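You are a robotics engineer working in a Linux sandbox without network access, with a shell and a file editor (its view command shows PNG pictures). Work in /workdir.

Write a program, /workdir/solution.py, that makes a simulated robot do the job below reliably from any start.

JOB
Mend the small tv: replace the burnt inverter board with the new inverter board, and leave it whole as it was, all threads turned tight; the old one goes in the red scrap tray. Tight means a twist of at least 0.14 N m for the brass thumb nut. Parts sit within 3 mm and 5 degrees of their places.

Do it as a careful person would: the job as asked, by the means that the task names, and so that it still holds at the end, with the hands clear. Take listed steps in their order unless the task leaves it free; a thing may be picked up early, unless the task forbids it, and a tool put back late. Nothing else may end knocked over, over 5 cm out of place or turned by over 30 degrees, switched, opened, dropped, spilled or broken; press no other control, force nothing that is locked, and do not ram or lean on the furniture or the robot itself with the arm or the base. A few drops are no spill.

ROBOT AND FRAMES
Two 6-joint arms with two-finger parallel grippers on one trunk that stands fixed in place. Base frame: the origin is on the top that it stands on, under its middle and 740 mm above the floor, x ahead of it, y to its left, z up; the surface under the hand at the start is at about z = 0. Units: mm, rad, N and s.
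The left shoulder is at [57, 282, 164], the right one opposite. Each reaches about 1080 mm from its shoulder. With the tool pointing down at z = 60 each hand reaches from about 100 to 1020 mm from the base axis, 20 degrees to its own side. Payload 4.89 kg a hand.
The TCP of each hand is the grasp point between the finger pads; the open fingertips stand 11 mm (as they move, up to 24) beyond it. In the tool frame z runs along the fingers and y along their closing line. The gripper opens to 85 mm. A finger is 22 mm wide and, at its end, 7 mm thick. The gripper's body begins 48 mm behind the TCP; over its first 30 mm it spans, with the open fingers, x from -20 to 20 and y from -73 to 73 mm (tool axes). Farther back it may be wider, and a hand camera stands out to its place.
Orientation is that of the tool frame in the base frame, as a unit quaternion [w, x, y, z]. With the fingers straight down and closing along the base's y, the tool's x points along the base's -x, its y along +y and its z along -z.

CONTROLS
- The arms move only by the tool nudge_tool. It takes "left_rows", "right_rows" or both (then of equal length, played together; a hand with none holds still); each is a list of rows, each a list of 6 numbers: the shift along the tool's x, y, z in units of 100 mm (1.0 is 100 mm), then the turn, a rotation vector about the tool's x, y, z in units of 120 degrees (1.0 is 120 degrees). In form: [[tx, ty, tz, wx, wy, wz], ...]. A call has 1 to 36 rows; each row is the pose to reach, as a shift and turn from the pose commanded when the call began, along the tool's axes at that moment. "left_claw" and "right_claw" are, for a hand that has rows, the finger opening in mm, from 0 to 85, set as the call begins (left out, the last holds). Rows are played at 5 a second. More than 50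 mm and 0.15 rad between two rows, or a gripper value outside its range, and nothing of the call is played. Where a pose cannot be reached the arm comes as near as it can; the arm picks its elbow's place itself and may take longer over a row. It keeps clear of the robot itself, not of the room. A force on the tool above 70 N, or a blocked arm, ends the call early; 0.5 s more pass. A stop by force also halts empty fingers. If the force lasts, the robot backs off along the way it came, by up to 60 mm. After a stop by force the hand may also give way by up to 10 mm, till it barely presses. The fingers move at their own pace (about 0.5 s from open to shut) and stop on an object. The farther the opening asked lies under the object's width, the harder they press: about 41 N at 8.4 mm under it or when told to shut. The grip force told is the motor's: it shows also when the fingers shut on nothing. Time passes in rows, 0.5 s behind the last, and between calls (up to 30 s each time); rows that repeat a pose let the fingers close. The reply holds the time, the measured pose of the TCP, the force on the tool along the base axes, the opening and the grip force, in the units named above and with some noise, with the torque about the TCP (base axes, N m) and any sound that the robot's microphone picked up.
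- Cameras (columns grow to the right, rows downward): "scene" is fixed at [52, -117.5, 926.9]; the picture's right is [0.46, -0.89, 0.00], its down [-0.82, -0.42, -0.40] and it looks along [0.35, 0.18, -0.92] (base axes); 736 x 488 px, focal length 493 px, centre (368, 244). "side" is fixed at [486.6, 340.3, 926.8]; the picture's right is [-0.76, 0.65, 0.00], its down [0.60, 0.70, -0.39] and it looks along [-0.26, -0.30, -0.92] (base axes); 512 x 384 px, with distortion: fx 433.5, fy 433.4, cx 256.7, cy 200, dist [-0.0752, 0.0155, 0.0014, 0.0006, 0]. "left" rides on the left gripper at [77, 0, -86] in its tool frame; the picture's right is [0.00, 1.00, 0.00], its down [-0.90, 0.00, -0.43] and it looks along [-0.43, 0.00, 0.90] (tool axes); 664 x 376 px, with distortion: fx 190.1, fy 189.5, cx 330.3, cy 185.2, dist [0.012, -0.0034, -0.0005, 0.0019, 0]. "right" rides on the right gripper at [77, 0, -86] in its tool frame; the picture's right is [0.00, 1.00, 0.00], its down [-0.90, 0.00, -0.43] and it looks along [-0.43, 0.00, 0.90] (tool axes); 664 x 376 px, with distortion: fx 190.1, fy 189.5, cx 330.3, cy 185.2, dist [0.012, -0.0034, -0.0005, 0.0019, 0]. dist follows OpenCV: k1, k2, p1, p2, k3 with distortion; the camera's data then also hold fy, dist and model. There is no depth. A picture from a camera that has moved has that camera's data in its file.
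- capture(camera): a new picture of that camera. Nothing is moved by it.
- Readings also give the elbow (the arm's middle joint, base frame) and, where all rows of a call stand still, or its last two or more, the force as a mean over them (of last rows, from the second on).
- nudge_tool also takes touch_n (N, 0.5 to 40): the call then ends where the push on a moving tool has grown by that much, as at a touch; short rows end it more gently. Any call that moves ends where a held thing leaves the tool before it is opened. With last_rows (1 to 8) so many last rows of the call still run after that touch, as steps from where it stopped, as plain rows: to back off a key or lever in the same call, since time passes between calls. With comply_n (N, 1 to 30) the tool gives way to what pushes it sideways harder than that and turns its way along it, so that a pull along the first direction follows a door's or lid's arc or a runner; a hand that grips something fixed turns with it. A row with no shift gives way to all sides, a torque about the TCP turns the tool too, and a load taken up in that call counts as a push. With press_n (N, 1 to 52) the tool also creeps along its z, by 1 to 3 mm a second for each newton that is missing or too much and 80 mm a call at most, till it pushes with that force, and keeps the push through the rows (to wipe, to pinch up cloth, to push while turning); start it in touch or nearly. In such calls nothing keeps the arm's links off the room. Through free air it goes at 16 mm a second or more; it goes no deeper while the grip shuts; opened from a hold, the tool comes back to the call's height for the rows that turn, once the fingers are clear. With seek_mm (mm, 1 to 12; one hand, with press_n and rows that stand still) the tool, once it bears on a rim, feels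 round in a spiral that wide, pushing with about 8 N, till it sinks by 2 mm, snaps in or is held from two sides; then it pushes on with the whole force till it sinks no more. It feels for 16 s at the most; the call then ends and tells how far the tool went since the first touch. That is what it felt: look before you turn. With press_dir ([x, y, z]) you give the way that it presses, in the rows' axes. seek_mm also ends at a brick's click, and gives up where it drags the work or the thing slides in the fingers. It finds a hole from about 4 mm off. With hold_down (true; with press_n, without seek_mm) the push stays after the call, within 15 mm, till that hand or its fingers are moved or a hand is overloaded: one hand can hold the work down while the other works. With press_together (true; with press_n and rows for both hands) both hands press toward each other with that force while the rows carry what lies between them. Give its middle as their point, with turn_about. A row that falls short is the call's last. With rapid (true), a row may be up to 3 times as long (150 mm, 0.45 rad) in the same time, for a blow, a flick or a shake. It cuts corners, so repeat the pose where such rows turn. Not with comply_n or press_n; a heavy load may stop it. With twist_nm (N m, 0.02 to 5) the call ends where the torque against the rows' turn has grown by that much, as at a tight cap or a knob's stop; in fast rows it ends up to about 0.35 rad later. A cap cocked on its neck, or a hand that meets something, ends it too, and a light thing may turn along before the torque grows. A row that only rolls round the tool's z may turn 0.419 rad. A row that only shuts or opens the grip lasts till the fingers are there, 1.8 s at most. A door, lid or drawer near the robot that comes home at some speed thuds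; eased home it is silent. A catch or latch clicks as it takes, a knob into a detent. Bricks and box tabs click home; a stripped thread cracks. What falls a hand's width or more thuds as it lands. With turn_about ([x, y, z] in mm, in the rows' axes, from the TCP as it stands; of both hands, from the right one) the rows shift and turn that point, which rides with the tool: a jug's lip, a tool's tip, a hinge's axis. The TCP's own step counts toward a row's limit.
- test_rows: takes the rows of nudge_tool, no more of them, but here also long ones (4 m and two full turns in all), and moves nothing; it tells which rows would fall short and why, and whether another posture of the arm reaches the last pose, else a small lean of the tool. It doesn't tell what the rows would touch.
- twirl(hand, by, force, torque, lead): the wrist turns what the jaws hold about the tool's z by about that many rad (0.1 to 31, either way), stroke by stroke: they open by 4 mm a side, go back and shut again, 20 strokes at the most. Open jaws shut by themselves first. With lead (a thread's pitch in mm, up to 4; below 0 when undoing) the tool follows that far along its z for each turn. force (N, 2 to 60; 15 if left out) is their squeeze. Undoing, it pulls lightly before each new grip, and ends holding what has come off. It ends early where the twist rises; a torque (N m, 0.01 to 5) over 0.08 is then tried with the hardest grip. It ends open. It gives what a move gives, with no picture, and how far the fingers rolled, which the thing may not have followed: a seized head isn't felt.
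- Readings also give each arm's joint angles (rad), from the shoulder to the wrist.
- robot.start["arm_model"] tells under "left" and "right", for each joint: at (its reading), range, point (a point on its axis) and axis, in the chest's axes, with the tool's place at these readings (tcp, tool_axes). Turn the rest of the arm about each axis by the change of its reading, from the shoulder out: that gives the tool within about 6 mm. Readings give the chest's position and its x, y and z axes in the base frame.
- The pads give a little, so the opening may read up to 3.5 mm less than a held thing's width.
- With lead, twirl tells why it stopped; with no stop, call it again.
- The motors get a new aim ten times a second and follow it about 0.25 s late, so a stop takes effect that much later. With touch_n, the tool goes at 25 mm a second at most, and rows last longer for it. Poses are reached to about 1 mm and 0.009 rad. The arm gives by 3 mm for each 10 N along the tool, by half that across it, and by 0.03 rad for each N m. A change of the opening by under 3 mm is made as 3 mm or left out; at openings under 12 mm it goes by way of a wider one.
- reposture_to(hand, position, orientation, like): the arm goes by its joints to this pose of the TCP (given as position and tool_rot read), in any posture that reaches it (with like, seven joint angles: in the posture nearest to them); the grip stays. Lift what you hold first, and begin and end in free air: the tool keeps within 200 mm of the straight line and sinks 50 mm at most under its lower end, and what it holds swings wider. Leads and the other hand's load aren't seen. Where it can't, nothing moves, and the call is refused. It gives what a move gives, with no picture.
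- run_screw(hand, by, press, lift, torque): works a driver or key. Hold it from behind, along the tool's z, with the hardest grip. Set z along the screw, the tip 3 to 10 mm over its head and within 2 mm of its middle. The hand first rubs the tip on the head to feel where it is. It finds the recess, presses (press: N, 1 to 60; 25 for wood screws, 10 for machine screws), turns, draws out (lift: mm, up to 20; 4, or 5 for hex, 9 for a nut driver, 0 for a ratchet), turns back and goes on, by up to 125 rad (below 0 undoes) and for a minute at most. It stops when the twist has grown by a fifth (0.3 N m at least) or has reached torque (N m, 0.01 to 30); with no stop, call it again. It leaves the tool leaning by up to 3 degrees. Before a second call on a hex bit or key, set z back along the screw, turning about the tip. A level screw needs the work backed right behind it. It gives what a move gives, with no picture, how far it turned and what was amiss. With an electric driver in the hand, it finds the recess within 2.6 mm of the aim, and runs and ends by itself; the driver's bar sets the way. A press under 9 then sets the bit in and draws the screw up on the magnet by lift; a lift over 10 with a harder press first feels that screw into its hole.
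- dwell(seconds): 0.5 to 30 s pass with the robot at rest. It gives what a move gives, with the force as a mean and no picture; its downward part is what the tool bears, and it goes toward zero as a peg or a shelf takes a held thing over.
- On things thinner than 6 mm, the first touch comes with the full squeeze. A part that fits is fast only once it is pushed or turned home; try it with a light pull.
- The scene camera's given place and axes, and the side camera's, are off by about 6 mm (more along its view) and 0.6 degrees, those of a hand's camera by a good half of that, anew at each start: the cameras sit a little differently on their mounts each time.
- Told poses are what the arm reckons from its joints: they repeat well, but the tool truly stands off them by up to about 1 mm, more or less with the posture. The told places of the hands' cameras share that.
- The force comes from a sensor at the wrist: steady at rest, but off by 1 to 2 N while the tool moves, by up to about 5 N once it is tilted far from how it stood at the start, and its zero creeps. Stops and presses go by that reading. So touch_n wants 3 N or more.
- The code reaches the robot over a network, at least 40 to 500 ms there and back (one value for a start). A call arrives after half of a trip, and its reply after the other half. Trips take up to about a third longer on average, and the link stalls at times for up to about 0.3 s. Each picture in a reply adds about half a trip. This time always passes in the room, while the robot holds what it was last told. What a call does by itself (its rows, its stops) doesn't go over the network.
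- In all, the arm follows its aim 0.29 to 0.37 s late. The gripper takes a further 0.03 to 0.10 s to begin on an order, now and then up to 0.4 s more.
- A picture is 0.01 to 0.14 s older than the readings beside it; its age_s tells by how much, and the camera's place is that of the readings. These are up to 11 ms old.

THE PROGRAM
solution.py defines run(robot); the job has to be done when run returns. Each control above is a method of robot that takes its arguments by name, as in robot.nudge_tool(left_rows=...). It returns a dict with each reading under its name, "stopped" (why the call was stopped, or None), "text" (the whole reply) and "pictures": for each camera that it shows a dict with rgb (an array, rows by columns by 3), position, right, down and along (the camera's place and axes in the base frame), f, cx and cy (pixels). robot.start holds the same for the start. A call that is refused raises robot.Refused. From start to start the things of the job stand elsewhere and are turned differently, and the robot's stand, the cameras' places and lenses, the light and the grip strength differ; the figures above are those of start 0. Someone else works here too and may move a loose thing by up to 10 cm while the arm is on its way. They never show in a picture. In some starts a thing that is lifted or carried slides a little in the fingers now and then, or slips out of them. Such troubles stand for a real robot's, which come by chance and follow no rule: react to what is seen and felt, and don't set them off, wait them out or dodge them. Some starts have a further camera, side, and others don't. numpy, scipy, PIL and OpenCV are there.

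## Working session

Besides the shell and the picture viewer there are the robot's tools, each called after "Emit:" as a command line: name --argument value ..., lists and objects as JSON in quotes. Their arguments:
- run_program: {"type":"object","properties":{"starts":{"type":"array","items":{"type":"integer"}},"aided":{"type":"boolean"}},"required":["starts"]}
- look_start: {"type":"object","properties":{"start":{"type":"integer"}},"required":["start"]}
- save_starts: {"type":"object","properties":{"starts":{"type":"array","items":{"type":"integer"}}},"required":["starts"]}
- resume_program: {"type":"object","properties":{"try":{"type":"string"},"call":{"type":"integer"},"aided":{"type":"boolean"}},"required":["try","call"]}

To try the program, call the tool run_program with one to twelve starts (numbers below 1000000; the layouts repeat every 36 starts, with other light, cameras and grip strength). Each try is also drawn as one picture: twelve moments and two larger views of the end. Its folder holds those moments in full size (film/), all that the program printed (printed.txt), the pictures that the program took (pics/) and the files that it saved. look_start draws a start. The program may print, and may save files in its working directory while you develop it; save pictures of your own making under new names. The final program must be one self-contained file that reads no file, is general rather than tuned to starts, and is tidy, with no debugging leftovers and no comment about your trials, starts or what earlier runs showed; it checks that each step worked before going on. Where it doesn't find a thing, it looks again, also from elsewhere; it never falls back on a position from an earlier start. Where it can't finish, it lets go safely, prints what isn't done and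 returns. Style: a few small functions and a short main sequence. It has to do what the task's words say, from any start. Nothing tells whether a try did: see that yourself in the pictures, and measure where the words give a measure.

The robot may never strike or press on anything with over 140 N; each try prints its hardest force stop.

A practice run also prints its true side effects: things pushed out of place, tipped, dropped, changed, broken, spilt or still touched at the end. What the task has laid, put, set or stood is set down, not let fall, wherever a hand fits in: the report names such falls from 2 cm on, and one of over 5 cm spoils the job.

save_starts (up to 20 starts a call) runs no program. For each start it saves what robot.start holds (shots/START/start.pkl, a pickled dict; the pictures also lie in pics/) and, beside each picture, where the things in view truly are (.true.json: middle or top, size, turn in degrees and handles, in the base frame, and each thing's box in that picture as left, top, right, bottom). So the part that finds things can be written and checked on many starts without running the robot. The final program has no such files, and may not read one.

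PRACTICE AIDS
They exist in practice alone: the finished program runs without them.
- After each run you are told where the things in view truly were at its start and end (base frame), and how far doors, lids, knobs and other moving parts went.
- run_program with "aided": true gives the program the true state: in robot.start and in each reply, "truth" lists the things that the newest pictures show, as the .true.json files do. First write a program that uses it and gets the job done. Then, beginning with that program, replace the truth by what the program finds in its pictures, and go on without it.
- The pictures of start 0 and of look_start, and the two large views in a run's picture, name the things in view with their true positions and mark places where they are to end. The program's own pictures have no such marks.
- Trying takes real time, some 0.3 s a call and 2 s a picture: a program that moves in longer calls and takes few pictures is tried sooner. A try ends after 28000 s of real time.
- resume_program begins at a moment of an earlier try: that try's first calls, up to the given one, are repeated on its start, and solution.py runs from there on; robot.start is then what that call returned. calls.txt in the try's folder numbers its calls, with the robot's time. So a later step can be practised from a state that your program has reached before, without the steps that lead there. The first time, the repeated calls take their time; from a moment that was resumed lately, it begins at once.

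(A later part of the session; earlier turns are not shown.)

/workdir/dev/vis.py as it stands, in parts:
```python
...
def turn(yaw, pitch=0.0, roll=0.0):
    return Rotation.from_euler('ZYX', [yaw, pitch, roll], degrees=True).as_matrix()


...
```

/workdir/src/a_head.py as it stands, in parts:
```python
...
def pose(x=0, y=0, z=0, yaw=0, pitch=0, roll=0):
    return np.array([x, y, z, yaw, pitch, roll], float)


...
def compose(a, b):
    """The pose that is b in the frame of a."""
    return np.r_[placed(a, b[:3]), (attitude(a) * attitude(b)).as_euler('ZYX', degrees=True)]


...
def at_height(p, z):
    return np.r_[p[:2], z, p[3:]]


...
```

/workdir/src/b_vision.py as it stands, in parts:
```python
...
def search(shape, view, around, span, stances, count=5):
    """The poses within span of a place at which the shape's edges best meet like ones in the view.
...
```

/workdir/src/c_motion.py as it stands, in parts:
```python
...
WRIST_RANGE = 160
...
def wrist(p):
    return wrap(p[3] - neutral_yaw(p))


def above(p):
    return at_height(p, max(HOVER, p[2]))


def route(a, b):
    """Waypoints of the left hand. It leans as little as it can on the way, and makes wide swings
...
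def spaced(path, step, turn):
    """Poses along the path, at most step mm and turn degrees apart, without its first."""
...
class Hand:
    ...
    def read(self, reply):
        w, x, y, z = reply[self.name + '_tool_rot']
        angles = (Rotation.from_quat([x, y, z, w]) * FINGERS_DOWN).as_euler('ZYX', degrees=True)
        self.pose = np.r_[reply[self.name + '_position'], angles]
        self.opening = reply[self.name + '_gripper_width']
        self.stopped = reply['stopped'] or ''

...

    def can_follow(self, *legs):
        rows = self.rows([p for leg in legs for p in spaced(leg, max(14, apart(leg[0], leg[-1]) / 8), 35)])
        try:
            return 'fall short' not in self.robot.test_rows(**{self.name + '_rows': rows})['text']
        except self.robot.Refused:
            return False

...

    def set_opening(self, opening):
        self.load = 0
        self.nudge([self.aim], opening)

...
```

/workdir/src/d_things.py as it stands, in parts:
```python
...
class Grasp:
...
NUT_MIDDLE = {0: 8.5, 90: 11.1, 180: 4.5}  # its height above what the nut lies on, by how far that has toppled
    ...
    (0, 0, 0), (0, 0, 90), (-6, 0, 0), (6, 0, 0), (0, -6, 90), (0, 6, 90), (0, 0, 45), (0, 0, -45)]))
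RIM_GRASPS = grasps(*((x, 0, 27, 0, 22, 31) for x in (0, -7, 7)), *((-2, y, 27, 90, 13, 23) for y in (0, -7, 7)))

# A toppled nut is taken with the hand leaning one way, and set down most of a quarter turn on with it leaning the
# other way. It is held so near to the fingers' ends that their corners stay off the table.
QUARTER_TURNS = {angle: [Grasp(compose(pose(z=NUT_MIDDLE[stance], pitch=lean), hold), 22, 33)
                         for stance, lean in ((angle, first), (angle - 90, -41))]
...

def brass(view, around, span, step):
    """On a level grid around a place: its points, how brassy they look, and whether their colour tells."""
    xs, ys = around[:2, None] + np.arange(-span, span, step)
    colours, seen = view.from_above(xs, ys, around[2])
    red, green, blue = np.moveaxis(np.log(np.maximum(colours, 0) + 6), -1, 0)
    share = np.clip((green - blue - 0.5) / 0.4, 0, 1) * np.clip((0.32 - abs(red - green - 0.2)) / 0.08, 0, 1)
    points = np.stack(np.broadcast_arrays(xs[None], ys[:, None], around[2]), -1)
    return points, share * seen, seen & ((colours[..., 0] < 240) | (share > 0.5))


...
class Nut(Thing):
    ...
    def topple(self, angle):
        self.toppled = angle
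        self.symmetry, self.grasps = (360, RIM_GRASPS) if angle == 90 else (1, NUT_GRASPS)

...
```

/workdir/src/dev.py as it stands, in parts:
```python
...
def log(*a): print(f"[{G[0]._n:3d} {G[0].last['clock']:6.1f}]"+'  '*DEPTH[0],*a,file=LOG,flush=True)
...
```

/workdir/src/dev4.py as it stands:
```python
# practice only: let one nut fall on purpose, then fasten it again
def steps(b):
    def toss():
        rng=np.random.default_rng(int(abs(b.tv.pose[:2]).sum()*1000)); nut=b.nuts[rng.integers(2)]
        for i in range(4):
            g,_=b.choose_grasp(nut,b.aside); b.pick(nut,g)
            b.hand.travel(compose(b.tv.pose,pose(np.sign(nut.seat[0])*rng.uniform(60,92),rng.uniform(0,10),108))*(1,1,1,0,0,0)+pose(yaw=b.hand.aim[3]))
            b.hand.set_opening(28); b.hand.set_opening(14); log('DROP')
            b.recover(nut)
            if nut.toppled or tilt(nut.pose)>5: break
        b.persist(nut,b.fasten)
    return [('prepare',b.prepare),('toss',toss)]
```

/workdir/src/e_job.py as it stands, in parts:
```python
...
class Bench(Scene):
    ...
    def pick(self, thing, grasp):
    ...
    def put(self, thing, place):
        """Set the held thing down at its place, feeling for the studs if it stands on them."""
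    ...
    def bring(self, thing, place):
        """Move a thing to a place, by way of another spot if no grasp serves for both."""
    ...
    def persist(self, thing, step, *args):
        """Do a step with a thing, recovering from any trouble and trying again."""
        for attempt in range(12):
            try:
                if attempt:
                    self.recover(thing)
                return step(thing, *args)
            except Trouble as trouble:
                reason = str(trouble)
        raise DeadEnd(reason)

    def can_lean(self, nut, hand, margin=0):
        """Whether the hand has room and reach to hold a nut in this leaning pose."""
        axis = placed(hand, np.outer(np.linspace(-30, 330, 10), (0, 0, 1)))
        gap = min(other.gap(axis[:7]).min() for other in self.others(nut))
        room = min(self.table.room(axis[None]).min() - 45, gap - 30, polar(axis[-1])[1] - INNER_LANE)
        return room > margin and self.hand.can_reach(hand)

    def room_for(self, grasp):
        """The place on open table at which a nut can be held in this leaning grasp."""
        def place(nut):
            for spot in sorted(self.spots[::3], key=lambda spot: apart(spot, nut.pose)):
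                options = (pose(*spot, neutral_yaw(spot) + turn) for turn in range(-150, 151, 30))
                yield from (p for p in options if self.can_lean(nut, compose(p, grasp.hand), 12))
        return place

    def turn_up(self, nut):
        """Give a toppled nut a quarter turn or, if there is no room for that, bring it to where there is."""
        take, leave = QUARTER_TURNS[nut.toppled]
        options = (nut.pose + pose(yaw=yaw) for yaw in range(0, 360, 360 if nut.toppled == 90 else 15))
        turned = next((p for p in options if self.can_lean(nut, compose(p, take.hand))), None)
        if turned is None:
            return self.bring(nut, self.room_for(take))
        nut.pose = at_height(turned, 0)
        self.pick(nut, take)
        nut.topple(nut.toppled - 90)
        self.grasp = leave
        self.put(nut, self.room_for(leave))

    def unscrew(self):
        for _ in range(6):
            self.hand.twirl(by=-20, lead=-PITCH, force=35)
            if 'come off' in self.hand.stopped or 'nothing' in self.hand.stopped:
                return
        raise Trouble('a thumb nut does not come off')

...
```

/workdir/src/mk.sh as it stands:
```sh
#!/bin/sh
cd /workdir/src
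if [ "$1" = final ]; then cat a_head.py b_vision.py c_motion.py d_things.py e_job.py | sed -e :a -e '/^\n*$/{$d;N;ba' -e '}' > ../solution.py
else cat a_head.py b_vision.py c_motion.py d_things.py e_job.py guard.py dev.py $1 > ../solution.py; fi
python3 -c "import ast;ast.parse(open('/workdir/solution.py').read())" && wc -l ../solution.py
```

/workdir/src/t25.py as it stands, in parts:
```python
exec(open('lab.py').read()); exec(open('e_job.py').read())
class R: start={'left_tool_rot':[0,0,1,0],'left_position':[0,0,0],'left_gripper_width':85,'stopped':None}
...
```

```bash
cd /workdir/src; python3 - <<'E'
s=open('c_motion.py').read()
a=s.index('    def can_follow'); b=s.index('    def set_opening')
s=s[:a]+'''    def can_follow(self, path, *then):
        rows = self.rows([*spaced(path, 85, 40), *then])
        try:
            return 'fall short' not in self.robot.test_rows(**{self.name + '_rows': rows})['text']
        except self.robot.Refused:
            return False

    def can_reach(self, target):
        """Whether the hand can travel to above the target and come down to it."""
        descent = np.linspace(above(target), target, 7)[1:]
        return abs(wrist(target)) < WRIST_RANGE and self.can_follow(route(self.aim, above(target)), *descent)

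'''+s[b:]
open('c_motion.py','w').write(s)

s=open('d_things.py').read()
a=s.index('# A toppled nut is taken'); b=s.index('def brass(')
s=s[:a]+'''

def quarter_turn(toppled, lean, hold):
    """The grasps in which a toppled nut is taken at this lean, and set down leaning the other way."""
    return [Grasp(compose(pose(z=NUT_MIDDLE[stance], pitch=pitch), hold), 22, 33)
            for stance, pitch in ((toppled, lean), (toppled - 90, -41))]


# The nut is held so near to the fingers' ends that their corners stay off the table. From its rim, it
# settles upright after half of a quarter turn.
QUARTER_TURNS = {180: [quarter_turn(180, 41, pose(-6.8, 0, 21.8))],
                 90: [quarter_turn(90, 0, pose(3, 0, 18.5, yaw)) for yaw in (0, 180)]}


'''+s[b:]
s=s.replace("(0, -7, 7)))\n\n\n\ndef","(0, -7, 7)))\n\n\ndef")
open('d_things.py','w').write(s)

s=open('e_job.py').read()
a=s.index('    def turn_up'); b=s.index('    def unscrew')
s=s[:a]+'''    def turn_up(self, nut):
        """Give a toppled nut a quarter turn or, if there is no room for that, bring it to where there is."""
        yaws = range(0, 360, 360 if nut.toppled == 90 else 15)
        for yaw, (take, leave) in itertools.product(yaws, QUARTER_TURNS[nut.toppled]):
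            if self.can_lean(nut, compose(nut.pose + pose(yaw=yaw), take.hand)):
                nut.pose = at_height(nut.pose + pose(yaw=yaw), 0)
                self.pick(nut, take)
                nut.topple(nut.toppled - 90)
                self.grasp = leave
                return self.put(nut, self.room_for(leave))
        self.spots = self.spots[np.linalg.norm(self.spots - nut.pose[:3], axis=1) > 30]
        self.bring(nut, self.room_for(take))

'''+s[b:]
s=s.replace("""            except Trouble as trouble:
                reason""","""            except (Trouble, self.robot.Refused) as trouble:
                reason""").replace("for attempt in range(12):","for attempt in range(16):")
open('e_job.py','w').write(s)
E
sed -n '/^NUT_MIDDLE/,/^def brass/p' d_things.py
```

```text
NUT_MIDDLE = {0: 8.5, 90: 11.1, 180: 4.5}  # its height above what the nut lies on, by how far that has toppled
NUT_RIM, NUT_HOLE = ring(0, 0, 11.3, 12.8, WARM, wall=3), ring(0, 0, 2.5, 12.8, DARK)
NUT_GRASPS = grasps(*((x, y, 25.7, yaw, 22, 33) for x, y, yaw in [
    (0, 0, 0), (0, 0, 90), (-6, 0, 0), (6, 0, 0), (0, -6, 90), (0, 6, 90), (0, 0, 45), (0, 0, -45)]))
RIM_GRASPS = grasps(*((x, 0, 27, 0, 22, 31) for x in (0, -7, 7)), *((-2, y, 27, 90, 13, 23) for y in (0, -7, 7)))


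def quarter_turn(toppled, lean, hold):
    """The grasps in which a toppled nut is taken at this lean, and set down leaning the other way."""
    return [Grasp(compose(pose(z=NUT_MIDDLE[stance], pitch=pitch), hold), 22, 33)
            for stance, pitch in ((toppled, lean), (toppled - 90, -41))]


# The nut is held so near to the fingers' ends that their corners stay off the table. From its rim, it
# settles upright after half of a quarter turn.
QUARTER_TURNS = {180: [quarter_turn(180, 41, pose(-6.8, 0, 21.8))],
                 90: [quarter_turn(90, 0, pose(3, 0, 18.5, yaw)) for yaw in (0, 180)]}


def brass(view, around, span, step):
```

```bash
cd /workdir/src; ./mk.sh dev4.py
```

```text
1237 ../solution.py
```

Emit:
run_program --starts '[92,93,94,96,97,104,112,113,116,117]' --aided true

```text
start 92: the program ran to its end; ended at 595 s after 142 calls; force stops 0; side effects: none; picture: runs/024_start92/film.png
truly, at the start (base frame, mm): small television middle [294.0, 19.0, 32.0], turned -29.0 degrees; new inverter board middle [187.0, 432.0, 7.0], turned 52.0 degrees; insulating frame middle [270.0, -25.0, 46.0], turned -29.0 degrees; steel cover middle [270.0, -25.0, 59.0], turned -29.0 degrees; brass thumb nut middle [224.0, 0.0, 61.0], turned -29.0 degrees; brass thumb nut middle [315.0, -50.0, 61.0], turned -29.0 degrees; burnt inverter board middle [270.0, -25.0, 44.0], turned -29.0 degrees; red scrap tray top [416.0, 415.0, 4.0], turned -97.0 degrees; leaflet middle [623.0, 101.0, 133.0], turned -87.0 degrees; red scrap tray middle [416.0, 415.0, 13.0], turned -97.0 degrees
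truly, at the end (base frame, mm): small television middle [293.0, 20.0, 32.0], turned -29.0 degrees; new inverter board middle [187.0, 432.0, 7.0], turned 52.0 degrees; insulating frame middle [269.0, -24.0, 46.0], turned -29.0 degrees; steel cover middle [269.0, -24.0, 59.0], turned -29.0 degrees; brass thumb nut middle [223.0, 1.0, 61.0], turned 43.0 degrees; brass thumb nut middle [314.0, -49.0, 61.0], turned -29.0 degrees; burnt inverter board middle [269.0, -24.0, 44.0], turned -29.0 degrees; red scrap tray top [416.0, 415.0, 4.0], turned -97.0 degrees; leaflet middle [623.0, 101.0, 133.0], turned -87.0 degrees
The TV is mended.
clock 595.3 real 611

start 93: the program ran to its end; ended at 758 s after 204 calls; force stops 0; side effects: none; picture: runs/024_start93/film.png
truly, at the start (base frame, mm): small television middle [263.0, -116.0, 32.0], turned -44.0 degrees; new inverter board middle [144.0, 291.0, 7.0], turned 6.0 degrees; insulating frame middle [229.0, -152.0, 46.0], turned -44.0 degrees; steel cover middle [229.0, -152.0, 59.0], turned -44.0 degrees; brass thumb nut middle [191.0, -116.0, 61.0], turned -44.0 degrees; brass thumb nut middle [266.0, -188.0, 61.0], turned -44.0 degrees; burnt inverter board middle [229.0, -152.0, 44.0], turned -44.0 degrees; red scrap tray top [424.0, 225.0, 4.0], turned -89.0 degrees; leaflet middle [604.0, 16.0, 133.0], turned -90.0 degrees; red scrap tray middle [424.0, 225.0, 13.0], turned -89.0 degrees
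truly, at the end (base frame, mm): small television middle [263.0, -115.0, 32.0], turned -44.0 degrees; new inverter board middle [144.0, 291.0, 7.0], turned 6.0 degrees; insulating frame middle [228.0, -151.0, 46.0], turned -44.0 degrees; steel cover middle [228.0, -151.0, 59.0], turned -44.0 degrees; brass thumb nut middle [191.0, -115.0, 61.0], turned 126.0 degrees; brass thumb nut middle [266.0, -187.0, 61.0], turned -44.0 degrees; burnt inverter board middle [228.0, -151.0, 44.0], turned -44.0 degrees; red scrap tray top [424.0, 225.0, 4.0], turned -89.0 degrees
The TV is mended.
clock 757.5 real 706

start 94: the program ran to its end; ended at 664 s after 173 calls; force stops 0; side effects: none; picture: runs/024_start94/film.png
truly, at the start (base frame, mm): small television middle [252.0, -180.0, 32.0], turned -106.0 degrees; new inverter board middle [116.0, 146.0, 7.0], turned 95.0 degrees; insulating frame middle [204.0, -167.0, 46.0], turned -106.0 degrees; steel cover middle [204.0, -167.0, 59.0], turned -106.0 degrees; brass thumb nut middle [218.0, -117.0, 61.0], turned -106.0 degrees; brass thumb nut middle [189.0, -217.0, 61.0], turned -106.0 degrees; burnt inverter board middle [204.0, -167.0, 44.0], turned -106.0 degrees; red scrap tray top [366.0, 147.0, 4.0], turned -72.0 degrees; leaflet middle [568.0, -15.0, 133.0], turned -90.0 degrees; red scrap tray middle [366.0, 147.0, 13.0], turned -72.0 degrees
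truly, at the end (base frame, mm): small television middle [251.0, -180.0, 32.0], turned -106.0 degrees; new inverter board middle [116.0, 146.0, 7.0], turned 95.0 degrees; insulating frame middle [203.0, -166.0, 46.0], turned -106.0 degrees; steel cover middle [203.0, -166.0, 59.0], turned -106.0 degrees; brass thumb nut middle [217.0, -116.0, 61.0], turned 9.0 degrees; brass thumb nut middle [188.0, -216.0, 61.0], turned -106.0 degrees; burnt inverter board middle [203.0, -166.0, 44.0], turned -106.0 degrees; red scrap tray top [366.0, 147.0, 4.0], turned -72.0 degrees; red scrap tray middle [366.0, 147.0, 13.0], turned -72.0 degrees; leaflet middle [568.0, -15.0, 133.0], turned -90.0 degrees
The TV is mended.
clock 663.8 real 713

start 96: the program ran to its end; ended at 826 s after 267 calls; force stops 0; side effects: none; picture: runs/024_start96/film.png
truly, at the start (base frame, mm): small television middle [240.0, -89.0, 32.0], turned -87.0 degrees; new inverter board middle [44.0, 85.0, 7.0], turned 180.0 degrees; insulating frame middle [190.0, -92.0, 46.0], turned -87.0 degrees; steel cover middle [190.0, -92.0, 59.0], turned -87.0 degrees; brass thumb nut middle [187.0, -40.0, 61.0], turned -87.0 degrees; brass thumb nut middle [193.0, -144.0, 61.0], turned -87.0 degrees; burnt inverter board middle [190.0, -92.0, 44.0], turned -87.0 degrees; red scrap tray top [331.0, 243.0, 4.0], turned -96.0 degrees; leaflet middle [586.0, 10.0, 133.0], turned -99.0 degrees; red scrap tray middle [331.0, 243.0, 13.0], turned -96.0 degrees
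truly, at the end (base frame, mm): small television middle [239.0, -88.0, 32.0], turned -87.0 degrees; new inverter board middle [44.0, 85.0, 7.0], turned 180.0 degrees; insulating frame middle [189.0, -91.0, 46.0], turned -87.0 degrees; steel cover middle [189.0, -91.0, 59.0], turned -87.0 degrees; brass thumb nut middle [186.0, -39.0, 61.0], turned -87.0 degrees; brass thumb nut middle [192.0, -143.0, 61.0], turned 143.0 degrees; burnt inverter board middle [189.0, -91.0, 44.0], turned -87.0 degrees; red scrap tray top [331.0, 243.0, 4.0], turned -96.0 degrees; leaflet middle [586.0, 10.0, 133.0], turned -99.0 degrees
The TV is mended.
clock 825.4 real 769

start 97: the program ran to its end; ended at 647 s after 169 calls; force stops 0; side effects: none; picture: runs/024_start97/film.png
truly, at the start (base frame, mm): small television middle [245.0, -128.0, 32.0], turned -90.0 degrees; new inverter board middle [170.0, 206.0, 7.0], turned -167.0 degrees; insulating frame middle [195.0, -128.0, 46.0], turned -90.0 degrees; steel cover middle [195.0, -128.0, 59.0], turned -90.0 degrees; brass thumb nut middle [195.0, -76.0, 61.0], turned -90.0 degrees; brass thumb nut middle [194.0, -180.0, 61.0], turned -90.0 degrees; burnt inverter board middle [195.0, -128.0, 44.0], turned -90.0 degrees; red scrap tray top [392.0, 251.0, 4.0], turned -92.0 degrees; leaflet middle [578.0, -54.0, 133.0], turned -90.0 degrees; red scrap tray middle [392.0, 251.0, 13.0], turned -92.0 degrees
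truly, at the end (base frame, mm): small television middle [244.0, -127.0, 32.0], turned -90.0 degrees; new inverter board middle [170.0, 206.0, 7.0], turned -167.0 degrees; insulating frame middle [194.0, -127.0, 46.0], turned -90.0 degrees; steel cover middle [194.0, -127.0, 59.0], turned -90.0 degrees; brass thumb nut middle [194.0, -75.0, 61.0], turned 69.0 degrees; brass thumb nut middle [194.0, -179.0, 61.0], turned -90.0 degrees; burnt inverter board middle [194.0, -127.0, 44.0], turned -90.0 degrees; red scrap tray top [392.0, 251.0, 4.0], turned -92.0 degrees; leaflet middle [578.0, -54.0, 133.0], turned -90.0 degrees
The TV is mended.
clock 646.5 real 675

start 104: the program ran to its end; ended at 838 s after 271 calls; force stops 0; side effects: none; picture: runs/024_start104/film.png
truly, at the start (base frame, mm): small television middle [215.0, -121.0, 32.0], turned -72.0 degrees; new inverter board middle [70.0, 245.0, 7.0], turned -126.0 degrees; insulating frame middle [167.0, -137.0, 46.0], turned -72.0 degrees; steel cover middle [167.0, -137.0, 59.0], turned -72.0 degrees; brass thumb nut middle [151.0, -87.0, 61.0], turned -72.0 degrees; brass thumb nut middle [183.0, -186.0, 61.0], turned -72.0 degrees; red scrap tray top [285.0, 268.0, 4.0], turned -83.0 degrees; leaflet middle [506.0, -97.0, 133.0], turned -90.0 degrees
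truly, at the end (base frame, mm): small television middle [214.0, -121.0, 32.0], turned -72.0 degrees; new inverter board middle [70.0, 245.0, 7.0], turned -126.0 degrees; insulating frame middle [166.0, -136.0, 46.0], turned -72.0 degrees; steel cover middle [166.0, -136.0, 59.0], turned -72.0 degrees; brass thumb nut middle [150.0, -86.0, 61.0], turned 89.0 degrees; brass thumb nut middle [182.0, -185.0, 61.0], turned -72.0 degrees; burnt inverter board middle [166.0, -136.0, 44.0], turned -72.0 degrees; red scrap tray top [285.0, 268.0, 4.0], turned -83.0 degrees; leaflet middle [506.0, -97.0, 133.0], turned -90.0 degrees
The TV is mended.
clock 838.0 real 829

start 112: the program ran to its end; ended at 683 s after 173 calls; force stops 0; side effects: none; picture: runs/024_start112/film.png
truly, at the start (base frame, mm): small television middle [192.0, -2.0, 32.0], turned -95.0 degrees; new inverter board middle [-46.0, 160.0, 7.0], turned 73.0 degrees; insulating frame middle [142.0, 3.0, 46.0], turned -95.0 degrees; steel cover middle [142.0, 3.0, 59.0], turned -95.0 degrees; brass thumb nut middle [147.0, 55.0, 61.0], turned -95.0 degrees; brass thumb nut middle [138.0, -49.0, 61.0], turned -95.0 degrees; red scrap tray top [277.0, 360.0, 4.0], turned -98.0 degrees; leaflet middle [469.0, 131.0, 133.0], turned -88.0 degrees; red scrap tray middle [277.0, 360.0, 13.0], turned -98.0 degrees
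truly, at the end (base frame, mm): small television middle [191.0, -1.0, 32.0], turned -96.0 degrees; new inverter board middle [-46.0, 160.0, 7.0], turned 73.0 degrees; insulating frame middle [142.0, 4.0, 46.0], turned -96.0 degrees; steel cover middle [142.0, 4.0, 59.0], turned -96.0 degrees; brass thumb nut middle [147.0, 56.0, 61.0], turned -96.0 degrees; brass thumb nut middle [137.0, -48.0, 61.0], turned -57.0 degrees; red scrap tray top [277.0, 360.0, 4.0], turned -98.0 degrees; leaflet middle [469.0, 131.0, 133.0], turned -88.0 degrees
The TV is mended.
clock 682.5 real 738

start 113: the program ran to its end; ended at 584 s after 142 calls; force stops 0; side effects: none; picture: runs/024_start113/film.png
truly, at the start (base frame, mm): small television middle [200.0, -96.0, 32.0], turned -80.0 degrees; new inverter board middle [-83.0, 266.0, 7.0], turned -21.0 degrees; insulating frame middle [150.0, -105.0, 46.0], turned -80.0 degrees; steel cover middle [150.0, -105.0, 59.0], turned -80.0 degrees; brass thumb nut middle [141.0, -54.0, 61.0], turned -80.0 degrees; brass thumb nut middle [160.0, -156.0, 61.0], turned -80.0 degrees; red scrap tray top [227.0, 224.0, 4.0], turned -66.0 degrees; leaflet middle [468.0, 65.0, 133.0], turned -90.0 degrees
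truly, at the end (base frame, mm): small television middle [198.0, -95.0, 32.0], turned -80.0 degrees; new inverter board middle [-83.0, 266.0, 7.0], turned -21.0 degrees; insulating frame middle [149.0, -103.0, 46.0], turned -80.0 degrees; steel cover middle [149.0, -103.0, 59.0], turned -80.0 degrees; brass thumb nut middle [140.0, -52.0, 61.0], turned -80.0 degrees; brass thumb nut middle [157.0, -155.0, 61.0], turned 143.0 degrees; red scrap tray top [227.0, 224.0, 4.0], turned -66.0 degrees; leaflet middle [468.0, 65.0, 133.0], turned -90.0 degrees
The TV is mended.
clock 584.3 real 616

start 116: the program ran to its end; ended at 762 s after 238 calls; force stops 0; side effects: none; picture: runs/024_start116/film.png
truly, at the start (base frame, mm): small television middle [206.0, -142.0, 32.0], turned -95.0 degrees; new inverter board middle [110.0, 88.0, 7.0], turned 0.0 degrees; insulating frame middle [156.0, -137.0, 46.0], turned -95.0 degrees; steel cover middle [156.0, -137.0, 59.0], turned -95.0 degrees; brass thumb nut middle [161.0, -85.0, 61.0], turned -95.0 degrees; brass thumb nut middle [152.0, -189.0, 61.0], turned -95.0 degrees; burnt inverter board middle [156.0, -137.0, 44.0], turned -95.0 degrees; red scrap tray top [350.0, 248.0, 4.0], turned -115.0 degrees; leaflet middle [522.0, -119.0, 133.0], turned -104.0 degrees; red scrap tray middle [350.0, 248.0, 13.0], turned -115.0 degrees
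truly, at the end (base frame, mm): small television middle [206.0, -140.0, 32.0], turned -95.0 degrees; new inverter board middle [110.0, 88.0, 7.0], turned 0.0 degrees; insulating frame middle [156.0, -136.0, 46.0], turned -95.0 degrees; steel cover middle [156.0, -136.0, 59.0], turned -95.0 degrees; brass thumb nut middle [161.0, -84.0, 61.0], turned 72.0 degrees; brass thumb nut middle [151.0, -188.0, 61.0], turned -95.0 degrees; burnt inverter board middle [156.0, -136.0, 44.0], turned -95.0 degrees; red scrap tray top [350.0, 248.0, 4.0], turned -115.0 degrees; leaflet middle [522.0, -119.0, 133.0], turned -104.0 degrees
The TV is mended.
clock 761.9 real 824

start 117: the program ran to its end; ended at 726 s after 196 calls; force stops 0; side effects: none; picture: runs/024_start117/film.png
truly, at the start (base frame, mm): small television middle [214.0, -123.0, 32.0], turned -76.0 degrees; new inverter board middle [44.0, 247.0, 7.0], turned -112.0 degrees; insulating frame middle [165.0, -135.0, 46.0], turned -76.0 degrees; steel cover middle [165.0, -135.0, 59.0], turned -76.0 degrees; brass thumb nut middle [153.0, -85.0, 61.0], turned -76.0 degrees; brass thumb nut middle [177.0, -186.0, 61.0], turned -76.0 degrees; red scrap tray top [280.0, 243.0, 4.0], turned -90.0 degrees; leaflet middle [478.0, -14.0, 133.0], turned -93.0 degrees; red scrap tray middle [280.0, 243.0, 13.0], turned -90.0 degrees
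truly, at the end (base frame, mm): small television middle [213.0, -123.0, 32.0], turned -77.0 degrees; new inverter board middle [44.0, 247.0, 7.0], turned -112.0 degrees; insulating frame middle [164.0, -135.0, 46.0], turned -77.0 degrees; steel cover middle [164.0, -135.0, 59.0], turned -77.0 degrees; brass thumb nut middle [152.0, -84.0, 61.0], turned -76.0 degrees; brass thumb nut middle [176.0, -185.0, 61.0], turned -153.0 degrees; red scrap tray top [280.0, 243.0, 4.0], turned -90.0 degrees; leaflet middle [478.0, -14.0, 133.0], turned -93.0 degrees
The TV is mended.
clock 726.3 real 726
```

```bash
cd /workdir/src; mkdir -p good2; cp [a-e]_*.py good2/; cat > sum.sh <<'E'
#!/bin/sh
for r in "$@"; do printf "== $r: "; sed 's/  */ /g' ../runs/$r/log.txt | grep -E "DROP|SLIP|!!|examined|Traceback|nudge \{('touch_n': 1|\})" | grep -v "dropped on purpose" | sed -E 's/^\[ ?([0-9]+) [0-9. ]*\] */\1 /; s/DROP (\w+) ([a-z ]+) \[.*in TV frame \[ ?([-0-9]+)\S* ([-0-9]+).*/DROP \1 \2 (\3,\4)/; s/examined -> ([a-z ]+?) toppled ([0-9]+).*true \[[-0-9]+, [-0-9]+, ([-0-9]+)\] \S+ tilt ([0-9]+)/ex \2 true z\3 t\4/; s/examined -> thumb nut toppled ([0-9]+).*/ex \1/; s/examined -> [a-z ]+\[.*true \[[-0-9]+, [-0-9]+, ([-0-9]+)\] \S+ tilt ([0-9]+)/ex z\1 t\2/; s/examined -> [a-z ]+None/ex None/; s/!! \w+ Trouble (the|a) /!/; s/SLIP.*/SLIP/; s/thumb |insulating |steel |fingers |something //g' | cut -c1-60 | tr '\n' ';'; echo; done
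E
chmod +x sum.sh; ./sum.sh $(cd ../runs; ls -d 024_*); cat ../runs/024_*/log.txt | grep -c "X no"
```

```text
== 024_start104: 49 DROP;63 ex 0 true z37 t0;74 DROP;88 ex 0 true z37 t0;99 DROP;113 ex 90 true z41 t90;119 !met above the nut;133 ex 90 true z41 t90;139 !met above the nut;153 ex 90 true z41 t90;159 !met above the nut;173 ex 90 true z41 t90;179 !met above the nut;193 ex 90 true z41 t90;223 ex 90 true z11 t90;
== 024_start112: 49 DROP;63 ex 180 true z37 t180;94 ex 180;123 ex 90 true z12 t90;
== 024_start113: 49 DROP;63 ex 90 true z42 t90;93 ex 90 true z12 t90;
== 024_start116: 49 DROP;63 ex 90 true z42 t90;94 ex 90 true z12 t90;100 SLIP;100 !part slipped out of the fingers;114 ex 90 true z12 t90;120 !met above the nut;134 ex 90 true z12 t90;140 !met above the nut;154 ex 90 true z12 t90;185 ex 90 true z11 t90;
== 024_start117: 49 DROP;63 ex 0 true z37 t0;74 DROP;88 ex 180 true z37 t180;118 ex 180 true z7 t180;147 ex 90 true z12 t90;
== 024_start92: 49 DROP;63 ex 90 true z42 t90;93 ex 90 true z11 t90;
== 024_start93: 49 DROP;63 ex 180 true z37 t180;93 ex 180;123 ex 90 true z12 t90;151 ex 0 true z7 t0;158 !nut did not come up with the fingers;172 ex 0 true z7 t0;
== 024_start94: 49 DROP;63 ex 180 true z37 t180;93 ex 180;122 ex 90 true z12 t90;
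== 024_start96: 49 DROP;63 ex 0 true z37 t0;74 DROP;88 ex 0 true z37 t0;99 DROP;113 ex 180 true z37 t180;171 ex 180;218 ex 90 true z12 t90;
== 024_start97: 49 DROP;63 ex 0 true z37 t0;74 DROP;88 ex 90 true z42 t90;118 ex 90 true z11 t90;
42
```

```bash
cd /workdir/runs; python3 - <<'E'
import re,glob,numpy as np
for f in sorted(glob.glob('0[12]*/log.txt')):
    last={}
    L=open(f).read().split('\n')
    for i,l in enumerate(L):
        m=re.search(r'-> (TV|scrap tray) .*true \[(-?\d+), (-?\d+)',l)
        if m:
            p=np.array(m.groups()[1:],float)
            if m[1] in last and np.linalg.norm(p-last[m[1]][0])>20:
                print(f,m[1],last[m[1]][0],p)
                for x in L[max(last[m[1]][1],i-12):i+1]: print('    ',re.sub(' +',' ',x)[:150])
            last[m[1]]=p,i
E
```

```text
(no output)
```

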